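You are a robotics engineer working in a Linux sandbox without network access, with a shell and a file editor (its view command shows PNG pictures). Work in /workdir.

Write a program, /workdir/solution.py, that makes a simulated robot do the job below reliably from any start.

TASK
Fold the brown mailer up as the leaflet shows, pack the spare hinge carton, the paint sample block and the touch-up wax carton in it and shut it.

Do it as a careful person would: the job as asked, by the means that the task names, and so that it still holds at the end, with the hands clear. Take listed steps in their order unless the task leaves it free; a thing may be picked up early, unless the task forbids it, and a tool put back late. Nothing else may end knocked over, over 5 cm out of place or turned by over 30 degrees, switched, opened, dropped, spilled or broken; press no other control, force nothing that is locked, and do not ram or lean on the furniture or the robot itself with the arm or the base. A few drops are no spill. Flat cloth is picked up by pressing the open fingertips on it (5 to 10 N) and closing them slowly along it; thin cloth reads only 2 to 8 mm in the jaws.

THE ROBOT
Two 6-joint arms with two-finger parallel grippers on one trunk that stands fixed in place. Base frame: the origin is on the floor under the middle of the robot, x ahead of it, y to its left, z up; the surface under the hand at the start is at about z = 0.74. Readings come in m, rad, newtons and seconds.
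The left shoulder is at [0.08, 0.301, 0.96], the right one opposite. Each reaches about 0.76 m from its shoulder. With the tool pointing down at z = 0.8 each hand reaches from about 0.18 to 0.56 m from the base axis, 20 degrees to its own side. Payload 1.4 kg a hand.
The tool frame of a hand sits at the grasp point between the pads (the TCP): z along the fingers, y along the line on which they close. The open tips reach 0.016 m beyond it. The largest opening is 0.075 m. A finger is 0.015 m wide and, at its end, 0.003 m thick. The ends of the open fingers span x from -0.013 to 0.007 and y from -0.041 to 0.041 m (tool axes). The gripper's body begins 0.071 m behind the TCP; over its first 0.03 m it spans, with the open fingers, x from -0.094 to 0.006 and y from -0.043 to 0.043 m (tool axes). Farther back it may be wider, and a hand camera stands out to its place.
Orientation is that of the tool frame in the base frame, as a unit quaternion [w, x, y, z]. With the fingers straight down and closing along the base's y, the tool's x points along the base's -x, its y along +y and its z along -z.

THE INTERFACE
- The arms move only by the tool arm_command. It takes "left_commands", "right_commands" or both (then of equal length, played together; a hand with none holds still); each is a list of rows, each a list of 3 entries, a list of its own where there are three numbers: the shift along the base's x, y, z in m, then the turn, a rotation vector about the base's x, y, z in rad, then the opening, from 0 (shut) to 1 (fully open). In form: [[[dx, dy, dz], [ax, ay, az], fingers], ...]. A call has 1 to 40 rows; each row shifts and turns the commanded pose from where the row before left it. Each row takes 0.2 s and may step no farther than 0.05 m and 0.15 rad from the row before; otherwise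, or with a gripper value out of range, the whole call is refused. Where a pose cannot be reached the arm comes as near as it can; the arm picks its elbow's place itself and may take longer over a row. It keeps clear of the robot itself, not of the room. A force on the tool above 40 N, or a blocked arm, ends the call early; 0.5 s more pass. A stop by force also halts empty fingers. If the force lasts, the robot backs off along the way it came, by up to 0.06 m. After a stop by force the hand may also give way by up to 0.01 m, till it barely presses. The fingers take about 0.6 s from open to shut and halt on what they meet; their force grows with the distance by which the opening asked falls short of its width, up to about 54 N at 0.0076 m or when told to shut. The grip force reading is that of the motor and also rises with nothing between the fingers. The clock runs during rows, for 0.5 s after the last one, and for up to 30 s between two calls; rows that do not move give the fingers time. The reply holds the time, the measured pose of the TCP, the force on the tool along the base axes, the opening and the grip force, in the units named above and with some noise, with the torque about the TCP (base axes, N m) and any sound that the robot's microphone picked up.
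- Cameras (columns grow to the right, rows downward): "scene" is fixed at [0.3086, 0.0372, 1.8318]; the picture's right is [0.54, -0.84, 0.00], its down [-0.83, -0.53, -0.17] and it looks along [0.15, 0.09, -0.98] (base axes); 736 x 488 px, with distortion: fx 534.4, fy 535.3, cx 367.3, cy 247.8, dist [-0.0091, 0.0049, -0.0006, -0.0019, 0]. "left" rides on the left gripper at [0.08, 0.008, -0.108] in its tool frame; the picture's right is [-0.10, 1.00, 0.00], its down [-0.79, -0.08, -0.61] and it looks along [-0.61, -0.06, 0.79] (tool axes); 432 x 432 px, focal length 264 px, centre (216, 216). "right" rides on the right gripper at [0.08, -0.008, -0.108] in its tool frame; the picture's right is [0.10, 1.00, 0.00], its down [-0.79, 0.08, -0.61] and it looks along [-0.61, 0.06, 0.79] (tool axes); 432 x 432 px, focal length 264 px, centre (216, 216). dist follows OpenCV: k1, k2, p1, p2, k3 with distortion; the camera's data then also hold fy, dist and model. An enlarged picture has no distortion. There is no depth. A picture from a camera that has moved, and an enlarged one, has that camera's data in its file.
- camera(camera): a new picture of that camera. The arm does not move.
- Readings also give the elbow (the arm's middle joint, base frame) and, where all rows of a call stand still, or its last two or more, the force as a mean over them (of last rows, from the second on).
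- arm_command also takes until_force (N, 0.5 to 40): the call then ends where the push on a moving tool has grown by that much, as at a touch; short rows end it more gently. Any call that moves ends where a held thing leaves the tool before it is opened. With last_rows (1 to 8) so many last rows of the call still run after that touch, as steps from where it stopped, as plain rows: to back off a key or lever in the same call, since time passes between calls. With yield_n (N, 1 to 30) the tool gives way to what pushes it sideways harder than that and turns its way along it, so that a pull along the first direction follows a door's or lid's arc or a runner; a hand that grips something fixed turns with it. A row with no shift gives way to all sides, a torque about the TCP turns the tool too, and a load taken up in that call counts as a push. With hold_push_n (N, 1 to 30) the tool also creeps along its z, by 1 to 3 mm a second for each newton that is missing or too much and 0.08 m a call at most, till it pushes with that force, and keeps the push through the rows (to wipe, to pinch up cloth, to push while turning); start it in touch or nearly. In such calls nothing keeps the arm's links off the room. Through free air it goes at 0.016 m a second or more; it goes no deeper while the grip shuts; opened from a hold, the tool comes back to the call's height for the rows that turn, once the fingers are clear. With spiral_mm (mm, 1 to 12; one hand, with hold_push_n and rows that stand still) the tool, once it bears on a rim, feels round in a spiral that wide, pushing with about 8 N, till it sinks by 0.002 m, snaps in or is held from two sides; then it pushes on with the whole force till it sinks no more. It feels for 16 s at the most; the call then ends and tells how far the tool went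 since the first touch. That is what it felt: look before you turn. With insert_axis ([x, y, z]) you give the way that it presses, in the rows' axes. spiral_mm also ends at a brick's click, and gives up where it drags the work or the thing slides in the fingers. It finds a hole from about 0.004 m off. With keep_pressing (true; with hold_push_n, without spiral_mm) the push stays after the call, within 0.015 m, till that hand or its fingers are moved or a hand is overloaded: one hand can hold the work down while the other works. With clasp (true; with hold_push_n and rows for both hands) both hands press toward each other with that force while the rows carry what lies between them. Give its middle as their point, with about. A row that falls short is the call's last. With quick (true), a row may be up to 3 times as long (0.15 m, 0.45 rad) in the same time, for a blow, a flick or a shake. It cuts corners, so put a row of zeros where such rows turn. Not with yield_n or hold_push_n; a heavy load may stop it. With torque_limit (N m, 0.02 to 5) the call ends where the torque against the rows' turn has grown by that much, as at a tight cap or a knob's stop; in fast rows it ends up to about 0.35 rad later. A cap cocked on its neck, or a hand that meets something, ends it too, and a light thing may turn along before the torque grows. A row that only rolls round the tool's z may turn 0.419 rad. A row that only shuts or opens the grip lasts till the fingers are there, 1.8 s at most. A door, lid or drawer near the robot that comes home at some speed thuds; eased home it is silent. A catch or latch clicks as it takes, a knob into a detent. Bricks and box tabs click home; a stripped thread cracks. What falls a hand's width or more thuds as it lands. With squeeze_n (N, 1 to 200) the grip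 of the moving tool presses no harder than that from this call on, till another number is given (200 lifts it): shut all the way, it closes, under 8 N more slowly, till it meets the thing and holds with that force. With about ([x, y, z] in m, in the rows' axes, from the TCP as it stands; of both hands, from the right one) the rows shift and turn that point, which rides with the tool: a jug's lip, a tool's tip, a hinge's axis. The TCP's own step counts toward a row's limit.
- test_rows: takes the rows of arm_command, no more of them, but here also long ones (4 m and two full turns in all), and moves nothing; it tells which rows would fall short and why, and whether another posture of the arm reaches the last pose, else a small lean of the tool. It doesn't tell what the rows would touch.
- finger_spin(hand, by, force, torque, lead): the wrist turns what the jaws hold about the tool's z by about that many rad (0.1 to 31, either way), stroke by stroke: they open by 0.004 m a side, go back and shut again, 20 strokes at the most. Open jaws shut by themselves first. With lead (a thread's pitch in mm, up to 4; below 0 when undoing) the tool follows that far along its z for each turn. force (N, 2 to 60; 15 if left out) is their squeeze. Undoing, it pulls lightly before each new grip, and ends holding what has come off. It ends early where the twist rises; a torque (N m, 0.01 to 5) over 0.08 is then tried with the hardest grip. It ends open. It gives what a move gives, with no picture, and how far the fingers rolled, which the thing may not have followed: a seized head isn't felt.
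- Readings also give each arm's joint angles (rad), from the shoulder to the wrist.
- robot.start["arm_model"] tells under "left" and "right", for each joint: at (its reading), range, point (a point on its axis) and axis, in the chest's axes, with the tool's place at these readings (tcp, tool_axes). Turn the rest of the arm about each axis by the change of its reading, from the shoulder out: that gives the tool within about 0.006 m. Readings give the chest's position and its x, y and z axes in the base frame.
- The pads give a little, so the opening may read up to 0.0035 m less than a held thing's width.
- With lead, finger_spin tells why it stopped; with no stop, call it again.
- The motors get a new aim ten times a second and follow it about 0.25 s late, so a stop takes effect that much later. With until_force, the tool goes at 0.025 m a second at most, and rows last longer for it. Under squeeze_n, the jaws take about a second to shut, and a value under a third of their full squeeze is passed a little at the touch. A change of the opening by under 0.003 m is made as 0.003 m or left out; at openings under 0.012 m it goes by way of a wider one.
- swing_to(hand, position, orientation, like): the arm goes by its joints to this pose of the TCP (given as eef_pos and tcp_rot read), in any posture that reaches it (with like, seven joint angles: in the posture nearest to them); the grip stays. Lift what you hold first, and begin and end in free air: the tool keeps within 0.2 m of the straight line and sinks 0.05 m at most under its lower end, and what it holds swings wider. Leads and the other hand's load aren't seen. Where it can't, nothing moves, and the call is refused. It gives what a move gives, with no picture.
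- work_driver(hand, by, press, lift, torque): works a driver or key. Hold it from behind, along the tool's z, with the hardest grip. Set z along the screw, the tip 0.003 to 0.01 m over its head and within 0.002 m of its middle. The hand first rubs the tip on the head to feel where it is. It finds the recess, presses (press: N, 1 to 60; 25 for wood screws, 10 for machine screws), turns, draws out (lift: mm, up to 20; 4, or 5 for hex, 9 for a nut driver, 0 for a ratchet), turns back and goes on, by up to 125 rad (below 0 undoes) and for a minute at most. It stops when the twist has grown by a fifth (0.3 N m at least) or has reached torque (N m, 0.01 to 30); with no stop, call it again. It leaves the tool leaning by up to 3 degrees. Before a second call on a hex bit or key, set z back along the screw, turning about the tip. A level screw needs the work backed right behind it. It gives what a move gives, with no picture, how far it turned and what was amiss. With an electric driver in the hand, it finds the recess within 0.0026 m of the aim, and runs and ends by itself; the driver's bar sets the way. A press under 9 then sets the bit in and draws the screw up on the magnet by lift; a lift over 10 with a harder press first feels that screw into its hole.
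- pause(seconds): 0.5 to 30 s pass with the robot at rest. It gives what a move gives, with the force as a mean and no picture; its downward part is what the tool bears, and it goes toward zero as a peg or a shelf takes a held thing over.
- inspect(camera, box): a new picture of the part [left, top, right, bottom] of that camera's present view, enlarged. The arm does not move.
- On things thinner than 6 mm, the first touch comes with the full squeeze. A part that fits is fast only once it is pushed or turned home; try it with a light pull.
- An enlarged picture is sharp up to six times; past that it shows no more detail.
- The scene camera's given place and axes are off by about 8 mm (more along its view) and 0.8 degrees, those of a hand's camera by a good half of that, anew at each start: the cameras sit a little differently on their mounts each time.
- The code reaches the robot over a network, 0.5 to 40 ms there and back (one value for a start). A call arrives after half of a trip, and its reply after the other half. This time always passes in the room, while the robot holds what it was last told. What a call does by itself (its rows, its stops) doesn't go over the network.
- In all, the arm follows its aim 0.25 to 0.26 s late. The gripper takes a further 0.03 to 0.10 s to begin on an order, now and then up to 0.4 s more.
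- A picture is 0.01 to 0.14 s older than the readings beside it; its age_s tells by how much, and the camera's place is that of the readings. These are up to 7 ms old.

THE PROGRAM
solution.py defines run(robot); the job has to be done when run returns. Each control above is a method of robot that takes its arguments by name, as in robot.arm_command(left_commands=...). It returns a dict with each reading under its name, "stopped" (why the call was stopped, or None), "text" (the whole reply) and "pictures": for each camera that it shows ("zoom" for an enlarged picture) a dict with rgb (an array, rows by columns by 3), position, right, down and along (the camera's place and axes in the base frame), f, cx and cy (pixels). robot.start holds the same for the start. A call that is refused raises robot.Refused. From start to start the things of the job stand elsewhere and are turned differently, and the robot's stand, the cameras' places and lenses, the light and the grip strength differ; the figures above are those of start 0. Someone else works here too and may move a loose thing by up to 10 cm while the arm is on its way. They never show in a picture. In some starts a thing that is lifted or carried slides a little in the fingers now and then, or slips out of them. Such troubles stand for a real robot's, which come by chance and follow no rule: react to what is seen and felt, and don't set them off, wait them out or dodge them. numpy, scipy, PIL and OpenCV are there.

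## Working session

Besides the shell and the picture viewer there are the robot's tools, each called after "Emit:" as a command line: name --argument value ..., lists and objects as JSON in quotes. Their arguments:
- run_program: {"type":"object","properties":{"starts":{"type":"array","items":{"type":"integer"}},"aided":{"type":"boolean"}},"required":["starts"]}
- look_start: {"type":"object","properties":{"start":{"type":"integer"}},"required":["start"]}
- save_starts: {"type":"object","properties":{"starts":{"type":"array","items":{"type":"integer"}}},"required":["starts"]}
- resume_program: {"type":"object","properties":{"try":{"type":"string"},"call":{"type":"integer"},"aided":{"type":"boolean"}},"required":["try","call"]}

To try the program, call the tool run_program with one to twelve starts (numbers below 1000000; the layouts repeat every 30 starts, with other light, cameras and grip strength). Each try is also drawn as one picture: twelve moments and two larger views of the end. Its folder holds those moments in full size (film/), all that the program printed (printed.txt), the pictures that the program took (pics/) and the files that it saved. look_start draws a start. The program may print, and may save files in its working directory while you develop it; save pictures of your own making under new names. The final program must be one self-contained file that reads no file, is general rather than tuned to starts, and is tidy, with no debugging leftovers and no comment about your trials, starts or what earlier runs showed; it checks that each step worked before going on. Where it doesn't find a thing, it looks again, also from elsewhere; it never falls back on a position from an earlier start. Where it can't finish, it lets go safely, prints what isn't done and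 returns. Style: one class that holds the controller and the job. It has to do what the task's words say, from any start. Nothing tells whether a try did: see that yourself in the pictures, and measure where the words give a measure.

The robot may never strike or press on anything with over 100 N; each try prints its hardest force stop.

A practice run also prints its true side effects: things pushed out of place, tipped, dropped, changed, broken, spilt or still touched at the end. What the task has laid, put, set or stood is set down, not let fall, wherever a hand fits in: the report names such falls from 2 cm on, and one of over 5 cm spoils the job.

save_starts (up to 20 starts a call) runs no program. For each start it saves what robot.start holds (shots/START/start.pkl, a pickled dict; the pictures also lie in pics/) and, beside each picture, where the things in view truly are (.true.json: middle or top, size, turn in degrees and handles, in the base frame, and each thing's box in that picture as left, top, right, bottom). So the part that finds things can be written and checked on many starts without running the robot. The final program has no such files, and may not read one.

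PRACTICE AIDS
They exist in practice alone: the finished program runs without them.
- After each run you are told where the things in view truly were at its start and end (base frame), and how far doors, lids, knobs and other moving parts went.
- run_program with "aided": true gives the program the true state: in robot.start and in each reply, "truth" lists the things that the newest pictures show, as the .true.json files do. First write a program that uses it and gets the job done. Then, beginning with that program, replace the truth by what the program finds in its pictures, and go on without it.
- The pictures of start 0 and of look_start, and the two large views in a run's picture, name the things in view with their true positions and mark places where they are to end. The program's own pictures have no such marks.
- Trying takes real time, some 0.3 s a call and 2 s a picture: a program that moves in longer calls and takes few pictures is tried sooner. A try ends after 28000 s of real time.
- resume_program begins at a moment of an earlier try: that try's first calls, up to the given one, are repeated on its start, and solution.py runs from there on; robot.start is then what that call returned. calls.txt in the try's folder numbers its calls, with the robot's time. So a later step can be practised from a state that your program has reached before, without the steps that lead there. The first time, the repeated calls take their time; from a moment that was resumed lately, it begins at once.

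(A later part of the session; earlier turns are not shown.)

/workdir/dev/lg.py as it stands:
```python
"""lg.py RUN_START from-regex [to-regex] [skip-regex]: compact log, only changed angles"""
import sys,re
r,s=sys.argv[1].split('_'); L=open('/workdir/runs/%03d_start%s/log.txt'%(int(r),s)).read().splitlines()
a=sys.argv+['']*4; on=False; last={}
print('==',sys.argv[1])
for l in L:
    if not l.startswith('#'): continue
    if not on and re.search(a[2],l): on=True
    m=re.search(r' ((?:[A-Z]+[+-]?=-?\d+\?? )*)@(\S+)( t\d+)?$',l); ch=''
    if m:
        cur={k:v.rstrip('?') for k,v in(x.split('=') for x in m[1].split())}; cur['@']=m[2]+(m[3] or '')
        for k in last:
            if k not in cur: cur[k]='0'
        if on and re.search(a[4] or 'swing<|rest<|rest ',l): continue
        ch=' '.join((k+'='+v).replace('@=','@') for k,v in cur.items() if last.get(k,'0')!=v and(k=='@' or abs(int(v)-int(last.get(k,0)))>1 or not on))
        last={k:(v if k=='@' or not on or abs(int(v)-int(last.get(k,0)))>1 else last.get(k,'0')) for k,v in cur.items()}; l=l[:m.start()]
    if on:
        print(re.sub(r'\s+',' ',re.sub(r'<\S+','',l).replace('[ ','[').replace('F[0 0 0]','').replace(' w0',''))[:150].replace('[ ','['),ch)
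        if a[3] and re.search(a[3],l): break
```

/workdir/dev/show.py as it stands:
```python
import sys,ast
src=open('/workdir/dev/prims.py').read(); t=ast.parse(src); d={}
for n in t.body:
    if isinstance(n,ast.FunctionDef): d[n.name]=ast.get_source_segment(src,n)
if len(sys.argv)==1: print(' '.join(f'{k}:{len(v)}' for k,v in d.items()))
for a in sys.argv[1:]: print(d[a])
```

```bash
cd /workdir; python3 dev/show.py pack spread hold_front leave_front wing flap shut3 back_up prebend side_under roll6 lock drop flank att
```

```text
def pack(b,h,name,u,back=23,off=0.02):
    t=b.T[name]; a=D(t['yaw']); x=np.array([np.cos(a),np.sin(a),0]); base=np.array([0.08,0.3 if h=='left' else -0.3,0])
    c=np.array(t['centre'][:2]+[0.746]); w=t['size'][1]
    if x@(base-c)<0: x=-x
    back=18; R=lean(x,back,x); c=c+off*x
    swing(b,h,c+0.10*Z,R,1)
    track(b,h,[W(c+0.03*Z)],v=0.02)
    b.play(**{h:[W(c),W(g=0,n=6)]},v=0.01,squeeze_n=8,hold=3,log='grip')
    b.play(**{h:[W(c+0.10*Z)]},v=0.02,log='up')
    U,V,P=boxframe(b); R=lean(-V,back,-V); p=P(u,-off,0.009)
    swing(b,h,P(-0.22 if h=='left' else 0.22,-0.05,0.11),R); b.play(**{h:W(p+0.09*Z-0.02*V)},v=0.03)
    Fi=track(b,h,[W(p+0.07*Z),W(p+0.015*Z)],v=0.02); b.cam(h)
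    b.play(**{h:[W(p,F=Fi-Z),W(g=(w+0.008)/0.075,F=Fi-Z,n=4)]},v=0.008,hold=1,log='put')
    b.play(**{h:[W(p+0.03*Z),W(p+0.10*Z-0.02*V)]},v=0.02); b.cam(h); b.play(**{h:W(P(-0.22 if h=='left' else 0.22,-0.05,0.11))},v=0.04); print(b.T[name]['centre'],b.T[name]['yaw'])
def spread(b,h):
    U,V,P=boxframe(b); R=lean(-V,23,-V); p=P(0,-0.003,0.009)
    b.play(**{h:W(p+0.09*Z-0.02*V,R,0)},v=0.04)
    Fi=track(b,h,[W(p+0.03*Z)],v=0.02)
    b.play(**{h:[W(p,F=Fi)]+[W(g=g,F=Fi,n=1) for g in np.linspace(0.1,0.66,8)]+[W(g=0.5,F=Fi,n=2),W(p+0.10*Z-0.01*V)]},v=0.015,log='spread'); b.cam(h)
def hold_front(b,h,f=12,u=0.062):
    U,V,P=boxframe(b); s=-1 if h=='left' else 1; d=s*U
    R=rv(U*D(4))@lean(d,48,d); p=P(s*0.052,-0.0625,0.045)
    swing(b,h,p+0.06*Z,R,0.6)
    Fi=track(b,h,[W(p+0.035*Z)],v=0.02)
    b.play(**{h:[W(p,F=Fi),W(g=0,F=Fi,n=6),W(F=Fi-f*Z,n=3)]},v=0.015,squeeze_n=35,log='hold')
def leave_front(b,h):
    p=b.goal[h].p; b.play(**{h:[W(n=3),W(g=0.5,n=4),W(p+0.06*Z)]},v=0.02)
def wing(b,h,z=0.13,rad=0.046):
    U,V,P=boxframe(b); s=-1 if h=='left' else 1; d=s*U; La=b.T['lid']['now']; I=np.interp
    H=P(s*0.092,0.0625,0.0663); R=lean(d,55,-d); name='LR'[s>0]+'LW'; show=[h+' lid wing','lid']
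    def G(a,g,out=0):
        Ra=rv(-s*Z*D(a)); R1=Ra@lean(d,45,d); return W(H+rv(U*D(La))@(0.078*Z+Ra@(0.028*d))-out*R1[:,2],R1,g)
    def Q(a,T,gap=0):
        c,k=np.cos(D(a)),np.sin(D(a)); r=c*d-k*V; t=-c*V-k*d; l=I(a,[45,80,140],[La,La+1,La-5])
        w=0.06 if a<90 else 0.014+rad*k
        return W(H+rv(U*D(l))@((z-0.0663)*Z+rad*r)-(0.004+gap)*t+V*(w/2+0.0015),R,w/0.075,F=T*t)
    expect(b,name); w=G(0,0.6,0.06)
    swing(b,h,w.p+0.04*d-0.05*V,w.R,0.6); b.play(**{h:[w,G(0,0.6)]},v=0.02,hold=1,log='at')
    b.play(**{h:[W(g=0,n=6)]},squeeze_n=30,log='pinch')
    track(b,h,[G(a,0) for a in(20,40,60,75,90,100)],fmax=4,gain=0.5,show=show)
    b.play(**{h:[G(75,0),G(48,0),G(48,0.5),W(n=2),G(48,0.5,0.06)]},v=0.02,log='twisted')
    p=b.goal[h].p; b.play(**{h:W(p+0.05*d)}); w=Q(50,0,0.025); swing(b,h,w.p+0.08*d,w.R,w.g); Fi=track(b,h,[w,w],v=0.03)
    track(b,h,[Q(a,4*min(1,(a-50)/50)) for a in range(50,151,10)],Fi=Fi,fmax=6,gain=0.6,show=show)
    b.play(**{h:[W(H+rv(U*D(La))@((z-0.0663)*Z-0.037*d-0.003*V),g=0,n=5)]},squeeze_n=15,hold=2,log='pinch')
    b.play(**{h:[Q(a,0) for a in(150,120,90,75)]},v=0.015,log='back'); p=b.goal[h].p
    b.play(**{h:[W(p+0.09*d),W(p+0.12*d-0.1*V)]},v=0.03,log='off'); expect(b,'',**{name:90})
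def flap(b,h,top=82,back=58,rad=0.036):
    U,V,P=boxframe(b); s=-1 if h=='left' else 1; d=s*U; La=b.T['lid']['now']; I=np.interp
    H=P(s*0.03,0.0625,0.0663); R0=lean(d,27,d)
    def Q(a,l,g=None,out=0,T=0,ah=None):
        Ra=rv(U*D(a)); Rl=rv(U*D(l)); R=rv(U*D(a if ah is None else ah))@R0
        return W(H+Rl@(0.12*Z)+Ra@(rad*Z)-out*R[:,2],R,g,F=T*Rl@V)
    expect(b,'TF'); w=Q(La,La,0.9,ah=28)
    swing(b,h,w.p-0.06*V+0.05*Z,w.R,0.9); Fi=track(b,h,[W(w.p+0.05*Z-0.01*V),W(w.p+0.04*Z)],v=0.02); b.play(**{h:W(w.p,F=Fi)},v=0.02,hold=1,log='at')
    b.play(**{h:[W(g=0,n=6)]},squeeze_n=30,log='pinch'); expect(b,'TF L RLW LLW')
    track(b,h,[Q(25+k*(top-25),La+k*(-back-La),T=4.5*min(1,4*k)) for k in np.linspace(0,1,11)[1:]],fmax=7,gain=0.5,show=['tuck flap','lid',h+' lid wing']); b.cam(h)
    b.take(b.robot.pause(seconds=10)); print(b.angles())
    b.play(**{h:[Q(75,-40,T=3),Q(62,-20,T=1)]},w=0.1,v=0.015)
    b.play(**{h:[Q(70,-8,ah=58)]},w=0.1,v=0.015,hold=2,squeeze_n=10,log='up')
    w=Q(74,-8,0.5,ah=58)
    b.play(**{h:[W(w.p,g=0.5,n=3),W(w.p-0.06*w.R[:,2])]},w=0.1,hold=1,log='off'); expect(b,'',TF=80,L=-10)
def shut3(b,h,rad=0.031,side=27,wv=0.033,top=70):
    U,V,P=boxframe(b); s=-1 if h=='left' else 1; d=s*U; o=other(h); La=b.T['lid']['now']; f0=b.T['tuck flap']['now']; I=np.interp
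    H=P(s*0.025,0.0625,0.0663); R0=lean(d,side,d); show=['tuck flap','lid']
    def Q(f,T,gap=0):
        l=I(f,[86,130],[La,La+8]); ah=I(f,[86,130],[18,4]); R=rv(U*D(ah))@R0; y=rv(U*D(ah))@V
        e=rv(U*D(l))@Z; r=rv(U*D(l+f))@Z; n=np.cross(r,U); K=0.12*e+rad*r
        w=rad*np.sin(D(l+f-ah))+I(f,[100,135],[0.024,0.014])
        return W(H+K+(0.005+gap)*n+y*(w/2+0.0015),R,w/0.075,F=-T*unit(K))
    def G(l,T=3,w=wv,out=0,up=0):
        Ql=rv(U*D(l)); R=rv(U*D(min(l,55)-up))@R0
        return W(H+Ql@(0.094*Z-(wv/2-0.002)*V)-out*R[:,2],R,w/0.075,F=-T*Z)
    def A(L,T,gap=0):
        e,t=polar(-V,90-L); R=att(-d,35,0)
        return W(P(0,0.0625,0.0663)-0.035*d+0.085*e+(0.003+gap)*t-corner(R,-t),R,0,F=-T*t)
    expect(b,'TF'); w=Q(f0,0,0.02)
    swing(b,h,w.p+0.02*Z,w.R,w.g); Fi=track(b,h,[w,w],v=0.02); expect(b,'TF L RLW LLW')
    Fi=track(b,h,[Q(f,min(4,(f-f0)/10)) for f in np.linspace(f0,128,5)],Fi=Fi,fmax=5,gain=0.5,show=show)
    Fi=track(b,h,[G(l) for l in(-5,5,15,22)],Fi=Fi,fmax=4,gain=0.4,show=show); b.cam(h)
    leave_front(b,o); home(b,o)
    Fi=track(b,h,[G(l) for l in(30,40,48,55,61,66,top,top)],Fi=Fi,fmax=3,gain=0.4,show=show); b.cam(h); print(b.angles()); La=max(60,b.T['lid']['now']); expect(b,'TF L RLW LLW',TF=120,L=La)
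    w=A(La,0,0.02); swing(b,o,w.p+0.03*Z-0.02*d,w.R,0); Fi=track(b,o,[w,w]); b.play(**{o:W(A(La,2).p,F=Fi-2*Z)},v=0.01,hold=2,log='on'); b.cam(o)
    b.play(**{h:[G(top-3,0,out=0.015),G(top-3,0,out=0.04,up=10),G(top-3,0,out=0.08,up=30)]},v=0.01,log='off'); b.cam(h)
    for L,f in((76,3),(82,6),(88,8),(90,12),(90,20)):
        snd(b.play(**{o:A(L,f)},v=0.008,hold=2,log='press'))
    b.take(b.robot.pause(seconds=12)); b.cam(h)
    b.play(**{o:[W(n=4),A(90,0,0.06)]},v=0.01,hold=3,log='off'); b.cam(h)
def back_up(b,h):
    U,V,P=boxframe(b); s=-1 if h=='left' else 1; d=s*U
    R=att(d,50,0)@rv(Z*s*D(38)); o=corner(R,-V)
    Q=lambda v,F=0,u=0.082,z=0.032: W(P(s*u,v,z)-o,R,0,F=-F*V)
    b.play(**{h:[Q(0.0,u=0.2,z=0.07),Q(0.10,u=0.19,z=0.04),Q(0.10)]},v=0.03,w=0.14)
    track(b,h,[Q(0.08),Q(0.07,1),Q(0.063,2),Q(0.059,2.5),Q(0.057,2.5)],fmax=4.5,gain=0.5); print('wallup',b.angles())
    b.play(**{h:[Q(0.063,0.5),Q(0.077)]},v=0.003)
    b.play(**{h:[Q(0.10),Q(0.10,u=0.19,z=0.04),Q(0.0,u=0.2,z=0.07)]},v=0.03,log='walloff')
def prebend(b,h,v0=-0.015):
    U,V,P=boxframe(b); s=-1 if h=='left' else 1; d=s*U
    H=P(s*0.1032,v0,0.0015)
    def Q(a,T,off=0.004):
        r,t=polar(d,a); return W(H+0.112*r-off*t,att(d,55,a/9),0,F=T*t)
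    b.play(**{h:[Q(a,2*min(1,a/18)) for a in range(6,91,12)]},v=0.012,hold=2,log='wall90')
    b.play(**{h:[Q(70,1),Q(50,0),Q(40,0,0.012)]},v=0.012,hold=2,log='back')
def side_under(b,h,v0=-0.02):
    U,V,P=boxframe(b); s=-1 if h=='left' else 1; d=s*U; o=other(h)
    R=lean(-V,6,-d); p=P(-s*0.04,-0.071,0.042)
    swing(b,o,p+0.07*Z,R,0.6)
    b.play(**{o:[W(p),W(g=0,n=6)]},v=0.015,squeeze_n=15,log='pinch')
    b.play(**{o:[W(P(-s*0.04,-0.0615,0.042)),W(P(-s*0.04,-0.058,0.075))]},v=0.01,hold=2,log='up')
    under(b,h,P(s*0.1032,v0,0),d,0.1345,deep=0.02)
    b.play(**{o:[W(P(-s*0.04,-0.0615,0.046)),W(P(-s*0.04,-0.0615,0.042),lean(V,6,-d),F=-4*Z,n=4)]},v=0.015,hold=1,log='down')
    b.play(**{o:[W(g=0.5,n=4),W(p+0.07*Z)]},v=0.015,log='open')
    hold_in(b,o,f=18)
def roll6(b,h,v0=-0.005,back=20):
    U,V,P=boxframe(b); s=-1 if h=='left' else 1; d=s*U; I=np.interp
    T=P(s*0.1015,v0,0.067)
    def Q(H,a,rad,la,bk,T,w):
        r,t=polar(d,a); R=att(d,la,bk); y=R[:,1]*np.sign(R[:,1]@d)
        return W(H+rad*r-0.004*t+y*w/2,R,w/0.075,F=T*t)
    def G(uo,z,w,la,F=(0,0,0)):
        R=att(d,la,back); y=R[:,1]*np.sign(R[:,1]@d)
        return W(P(s*uo,v0,z)-y*w/2,R,w/0.075,F=F)
    b.play(**{h:[Q(T,a,0.044,45-(a-90)/5,10+(a-90)*(back-10)/70,2+(a-90)/30,I(a,[90,140],[0.05,0.07])) for a in range(100,161,10)]},v=0.008,hold=2); ang(b,'over',h)
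    b.play(**{h:[G(0.12,0.045,0.066,26,-3*d-3*Z),G(0.112,0.045,0.054,15,-3*d-4*Z),G(0.105,0.045,0.042,5,-2*d-5*Z)]},v=0.005,w=0.06,hold=2); ang(b,'down',h)
    snd(b.play(**{h:[G(0.105,0.035,0.037,0,-2*d-6*Z)]},v=0.003,hold=2)); ang(b,'down2',h)
def lock(b,h):
    U,V,P=boxframe(b); s=-1 if h=='left' else 1; d=s*U
    def G(z,w,la,F=(0,0,0),back=20,v0=-0.005,n=None,g=None):
        R=att(d,la,back); y=R[:,1]*np.sign(R[:,1]@d)
        return W(P(s*(0.105+(0.066-z)*np.tan(D(-la))),v0,z)-y*w/2,R,w/0.075 if g is None else g,F=F,n=n)
    leave_in(b,other(h)); away(b,other(h))
    b.play(**{h:[G(0.025,0.038,-8,-3*Z,n=5),G(0.018,0.036,-14,-2*Z,n=5)]},hold=1,squeeze_n=200); ang(b,'lean',h)
    b.play(**{h:[G(0.018,0.028,-12,n=3),G(0.018,0.02,-8,n=3),G(0.018,0.014,-4,n=3),G(0.018,0.01,0,n=4,g=0)]},hold=3); ang(b,'hard',h)
    b.play(**{h:[W(g=0,F=-8*Z,n=4)]},hold=10,squeeze_n=5); ang(b,'soft',h)
    b.play(**{h:[W(n=3),W(g=0.5,n=4),W(P(s*0.1,-0.03,0.1))]},v=0.02,squeeze_n=200); ang(b,'free',h)
    U,V,P=boxframe(b)
    Rr=att(d,55,22); o=0.018*Rr[:,2]+0.008*Z
    b.play(**{h:W(P(s*0.097,-0.012,0.09)+o,Rr,0)})
    track(b,h,[W(P(s*0.097,-0.012,0.08)+o,Rr),W(P(s*0.097,-0.012,0.074)+o,Rr)],S=[U,V])
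    b.mem['at']={h:-0.018}
    for f in(8,20):
        snd(b.play(**{h:[W(P(s*0.097,-0.012,0.068)+o,F=-f*Z,n=4)]},hold=2)); ang(b,'tip%d'%f,h)
    b.play(**{h:[W(n=4),W(P(s*0.097,-0.012,0.1)+o)]},v=0.015); ang(b,'off',h); b.mem['at']={}
def drop(b,h):
    U,V,P=boxframe(b); s=-1 if h=='left' else 1; d=s*U
    snd(b.play(**{h:[W(g=0,F=-8*Z,n=4)]},hold=2,squeeze_n=5)); ang(b,'soft',h)
    snd(b.play(**{h:[W(g=0,F=-14*Z,n=4)]},hold=2,squeeze_n=5)); ang(b,'soft',h)
    snd(b.play(**{h:[W(g=0,F=-22*Z,n=4)]},hold=2,squeeze_n=5)); ang(b,'soft',h)
    b.play(**{h:[W(g=0.4,F=-8*Z,n=3),W(n=3),W(P(s*0.1,-0.03,0.1))]},v=0.02,squeeze_n=200); ang(b,'free',h)
def flank(b,h):
    U,V,P=boxframe(b); s=-1 if h=='left' else 1; d=s*U
    Rr=att(d,55,22); o=0.018*Rr[:,2]+0.008*Z
    b.play(**{h:W(P(s*0.097,-0.012,0.09)+o,Rr,0)})
    track(b,h,[W(P(s*0.097,-0.012,0.08)+o,Rr),W(P(s*0.097,-0.012,0.074)+o,Rr)],S=[U,V])
    b.mem['at']={h:-0.018}
    for f in(8,20):
        snd(b.play(**{h:[W(P(s*0.097,-0.012,0.068)+o,F=-f*Z,n=4)]},hold=2)); ang(b,'tip%d'%f,h)
    b.play(**{h:[W(n=4),W(P(s*0.097,-0.012,0.1)+o)]},v=0.015); ang(b,'off',h); b.mem['at']={}
def att(d,a,back):
    """lean toward d by a, then tip the hand toward the robot by back"""
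    x=natural(None,d)
    return rv(np.cross(Z,x)*D(back))@lean(d,a,x)
```

```bash
cd /workdir; python3 dev/lg.py 118_13 'SNAP ears' '' ; python3 dev/lg.py 118_13 'SNAP B' 'SNAP ears' 'swing|rest|track'; ls runs | tail -30
```

```text
== 118_13
#339 SNAP ears 
#341 lift_side l e[1 1 -3] w2  FW=83 @404,-8/-91
#342 lift_side l e[-1 1 -3] w2  FW=69 @412,-8/-91 t15
#343 slip_under r e[2 -5 -9]  @411,-7/-91 t15
#344 slip_under r e[2 -6 -1] F[0 1 -2]  
#345 lift_side l e[-2 4 -3] F[0 0 -4] w2  FW=84 O+=5 T+=3 I+=2 @410,-4/-90
#346 lift_side l e[3 -2 -1] w37  @410,-2/-90
#348 track l e[-6 3 -3]  @410,0/-91
#349 track l e[2 -3 2]  
#350 hold_base l e[4 -8 7] F[0 0 -18]  
#351 roll_side r e[-1 6 4] F[0 2 1] w50  O+=52 T+=9 I+=8
#352 roll_side r e[-3 3 -2] F[0 2 -1] w50  O+=81 T+=7 I+=6
#353 roll_side r e[-7 7 0] F[0 1 -4] w71  FE+=93 BE+=99 O+=91 T+=54 I+=14
#354 roll_side r e[-2 13 7] F[0 2 -5] w42  FE+=112 BE+=96 T+=28 I+=88
#355 roll_side r e[-3 15 19] F[0 2 -6] w39  FE+=106 T+=20 I+=101
#356 shift l e[0 0 0]  FE+=104 BE+=94 I+=103
#356 ~~~~~~~~~~~~^^^^^^^^^^ 
== 118_13
#246 SNAP B 
#250 hold_base l e[2 -6 5] F[0 0 -15]  
#251 fold_ear r e[-3 1 2]  
#265 fold_ear r e[6 0 2]  BW=69 FE+=-35 BE+=91
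#266 fold_ear r e[8 -1 5]  
#267 fold_ear r e[-7 1 -4]  
#285 fold_ear r e[-1 0 -1]  FE+=91
#286 fold_ear r e[7 0 1]  
#287 stand_by r e[0 5 2]  
#288 shift l e[6 -2 1]  
#289 stand_by l e[3 1 1]  
#292 LOOK [0 0] 0.0 
#296 hold_base r e[2 4 5] F[0 0 -15]  
#297 fold_ear l e[0 1 6]  
#311 fold_ear l e[3 -1 -1]  BW=71 FE-=-35 BE-=93
#312 fold_ear l e[7 -1 2]  
#313 fold_ear l e[1 0 -2]  FE-=-33
#331 fold_ear l e[-4 -1 -3]  FW=78 FE-=92
#332 fold_ear l e[6 0 1]  
#333 stand_by l e[1 -4 2]  
#334 shift r e[6 5 3]  
#335 stand_by r e[7 0 2]  
#338 LOOK [0 0] 0.0 
#339 SNAP ears 
108_start16
109_start16
110_start16
111_start16
112_start12
112_start16
112_start3
112_start7
113_start16
113_start3
113_start7
114_start16
114_start3
114_start7
115_start3
116_start11
116_start12
116_start17
116_start19
116_start24
117_start11
117_start17
117_start24
117_start4
118_start13
118_start17
118_start2
118_start26
118_start4
118_start6
```

```bash
cd /workdir; for s in 118_13 118_4; do python3 dev/lg.py $s 'SNAP A' 'SNAP walls' 'swing|rest|press|shift'; done; python3 dev/lg.py 118_6 'SNAP bent' 'SNAP walls' 'swing|rest|press|shift' | tail -12;  python3 dev/lg.py 118_4 'SNAP ears' '' 'swing|rest|track'
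```

```text
== 118_13
#180 SNAP A  
#185 pry_lid l e[-3 1 2] F[0 0 -3] w75  
#186 pry_lid l e[-5 5 -3] F[0 -9 0] w75  
#188 pry_lid l e[-4 4 -3] F[0 -8 -4] w75  L=38 TF=7
#189 pry_lid l e[1 -1 0] w75  TF=0
#192 LOOK [0 0] 0.0 
#193 slip_under l e[3 4 -7] w48  L=10
#194 slip_under l e[4 0 3] F[0 -1 -2]  
#195 sweep l e[1 -2 1] F[0 -1 1]  BW=8 L=27 @431,-79/1
#196 sweep l e[2 0 3] F[0 -2 2]  BW=31 L=29
#197 bend_back l e[1 -2 0]  BW=10
#201 LOOK [1 -2] 0.0 L=15
#202 SNAP bent 
#203 fold_walls l e[-1 -1 1]  
#206 slip_under r e[-3 -3 -6]  @431,-78/1 t9
#207 slip_under r e[3 -5 -1] F[0 1 -2]  
#211 sweep r e[1 7 -1] F[0 6 3]  FW=48 BW=8 L=13 @431,-79/1
#212 sweep r e[-11 1 -6] F[0 6 -3]  FW=121
#213 sweep r e[-10 -3 -5] F[0 5 -7]  FW=141 FE-=-13 FE+=-13
#214 fold_walls r e[-10 -2 -4] F[0 3 -12]  FE-=-16 FE+=-16
#216 fold_walls l e[-9 -1 -8]  FW=145 FE-=-19 FE+=-19
#217 sweep l e[1 -4 2] F[0 -1 0]  BW=14 L=20 FE-=-23 @432,-85/-1
#218 sweep l e[-4 0 -14] F[0 -7 -3]  FW=147 BW=63 L=16 FE-=-26 FE+=-26 @432,-84/-1
#219 sweep l e[10 -9 9] F[0 -6 -3]  BW=116 @432,-85/-1
#220 sweep l e[8 -7 9] F[0 -5 -6]  BW=137 FE-=-28 BE-=-3 BE+=-3 @432,-84/-1
#221 fold_walls l e[8 -11 7] F[0 -5 -16] r e[-9 -2 -7] F[0 6 -20]  FW=150 BW=141 L=-1 FE-=-34 BE-=-10 BE+=-10
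#223 fold_walls l e[-2 1 -4] r e[2 -1 1]  FW=96 BW=84 L=4 FE-=-40 BE-=-5 FE+=-40 BE+=-5 @432,-83/-1
#226 LOOK [1 -4] -2.0 
#227 SNAP walls 
== 118_4
#245 SNAP A  
#250 pry_lid l e[-4 -1 2] F[0 0 -3] w75  
#251 pry_lid l e[-6 2 -1] F[0 -9 0] w75  
#253 pry_lid l e[-6 2 -3] F[0 -8 -4] w75  L=36 TF=7
#254 pry_lid l e[1 1 -1] w75  TF=0
#257 LOOK [0 0] 0.0 
#258 slip_under l e[1 4 -6] w46  L=9
#259 slip_under l e[3 2 1] F[0 -1 -2]  
#260 sweep l e[-6 -3 -1] F[0 -1 1]  BW=8 L=27 @445,-66/-2
#261 sweep l e[-1 -1 2] F[0 -2 2]  BW=31
#262 bend_back l e[2 -3 2]  BW=10
#266 LOOK [1 -2] 0.0 L=14
#267 SNAP bent 
#268 fold_walls l e[-1 1 2]  
#271 slip_under r e[-2 0 -3]  @445,-65/-2 t10
#272 slip_under r e[2 -3 -1] F[0 1 -2]  
#276 sweep r e[2 7 -2] F[0 6 3]  FW=49 BW=8 @444,-65/-2
#277 sweep r e[-8 4 -3] F[0 6 -3]  FW=124
#278 sweep r e[-9 -1 -1] F[0 5 -7]  FW=142 FE-=-14 FE+=-14
#279 fold_walls r e[-9 0 -1] F[0 3 -12]  FE-=-17 FE+=-17
#281 fold_walls l e[-6 1 -7]  FW=146 FE-=-23 FE+=-23
#282 sweep l e[4 19 14] F[0 -1 0]  FW=148 BW=4 L=32 TF=-7 FE-=-27 @446,-70/-3
#283 sweep l e[-6 0 -16] F[0 -7 -3]  BW=60 L=14 FE+=-28 @446,-71/-3 TF=0
#284 sweep l e[3 -10 7] F[0 -6 -3]  BW=114 FE-=-29
#285 sweep l e[3 -7 7] F[0 -5 -6]  BW=137 BE-=-2 BE+=-2
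#286 fold_walls l e[4 -11 6] F[0 -5 -16] r e[-7 0 -5] F[0 6 -20]  FW=151 BW=141 L=-1 FE-=-37 BE-=-9 FE+=-37 BE+=-9
#288 fold_walls l e[1 1 -2] r e[5 0 1]  FW=96 BW=84 L=1 FE-=-40 BE-=-5 FE+=-40 BE+=-5
#291 LOOK [1 -5] -1.0 
#292 SNAP walls 
#209 sweep r e[-8 1 -7] F[0 6 -3]  FW=121
#210 sweep r e[-8 -4 -5] F[0 5 -7]  FW=142 FE-=-14 FE+=-14
#211 fold_walls r e[-9 -3 -4] F[0 3 -12]  FE-=-16 FE+=-16
#213 fold_walls l e[-4 0 -8]  FW=146 FE-=-21 FE+=-21
#214 sweep l e[5 18 15] F[0 -1 0]  BW=4 L=34 TF=-8 FE-=-25 @452,-72/-4
#215 sweep l e[-5 0 -17] F[0 -7 -3]  FW=148 BW=63 L=15 FE-=-27 FE+=-27
#216 sweep l e[7 -14 10] F[0 -6 -3]  BW=117 TF=0
#217 sweep l e[6 -9 8] F[0 -5 -6]  BW=137 BE-=-3 BE+=-3
#218 fold_walls l e[7 -12 5] F[0 -5 -16] r e[-7 -2 -7] F[0 6 -20]  FW=150 BW=141 FE-=-32 BE-=-10 BE+=-10 L=0
#220 fold_walls l e[-3 0 -4] r e[0 2 1]  FW=95 BW=84 L=4 FE-=-35 BE-=-4 FE+=-35 BE+=-4 @451,-70/-3
#223 LOOK [0 -1] -1.0 
#224 SNAP walls 
== 118_4
#404 SNAP ears 
#406 lift_side l e[2 1 0] w3  FW=83 @408,-1/-91
#407 lift_side l e[0 2 -2] w3  FW=70 @417,0/-91 t14
#408 slip_under r e[4 -5 -7]  @416,0/-91 t14
#409 slip_under r e[3 -7 -1] F[0 1 -2]  @415,3/-91 t14
#410 lift_side l e[-3 5 0] F[0 0 -4] w3  FW=85 O+=5 T+=3 I+=2 @413,6/-90
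#411 lift_side l e[4 -2 1] w38  @414,8/-90
#415 hold_base l e[3 -5 5] F[0 0 -18]  @414,10/-90
#416 roll_side r e[0 6 5] F[0 2 1] w50  O+=53 T+=8 I+=8
#417 roll_side r e[-2 4 -3] F[0 2 -1] w50  O+=82 I+=6
#418 roll_side r e[-5 8 2] F[0 1 -4] w70  FE+=95 BE+=100 O+=91 T+=54 I+=14
#419 roll_side r e[2 12 8] F[0 2 -5] w42  FE+=110 BE+=96 T+=25 I+=92
#420 roll_side r e[1 13 20] F[0 2 -6] w39  FE+=107 BE+=94 T+=21 I+=100
#421 shift l e[0 0 0]  
#421 ~~~~~~~~~~~~^^^^^^^^^^ 
```

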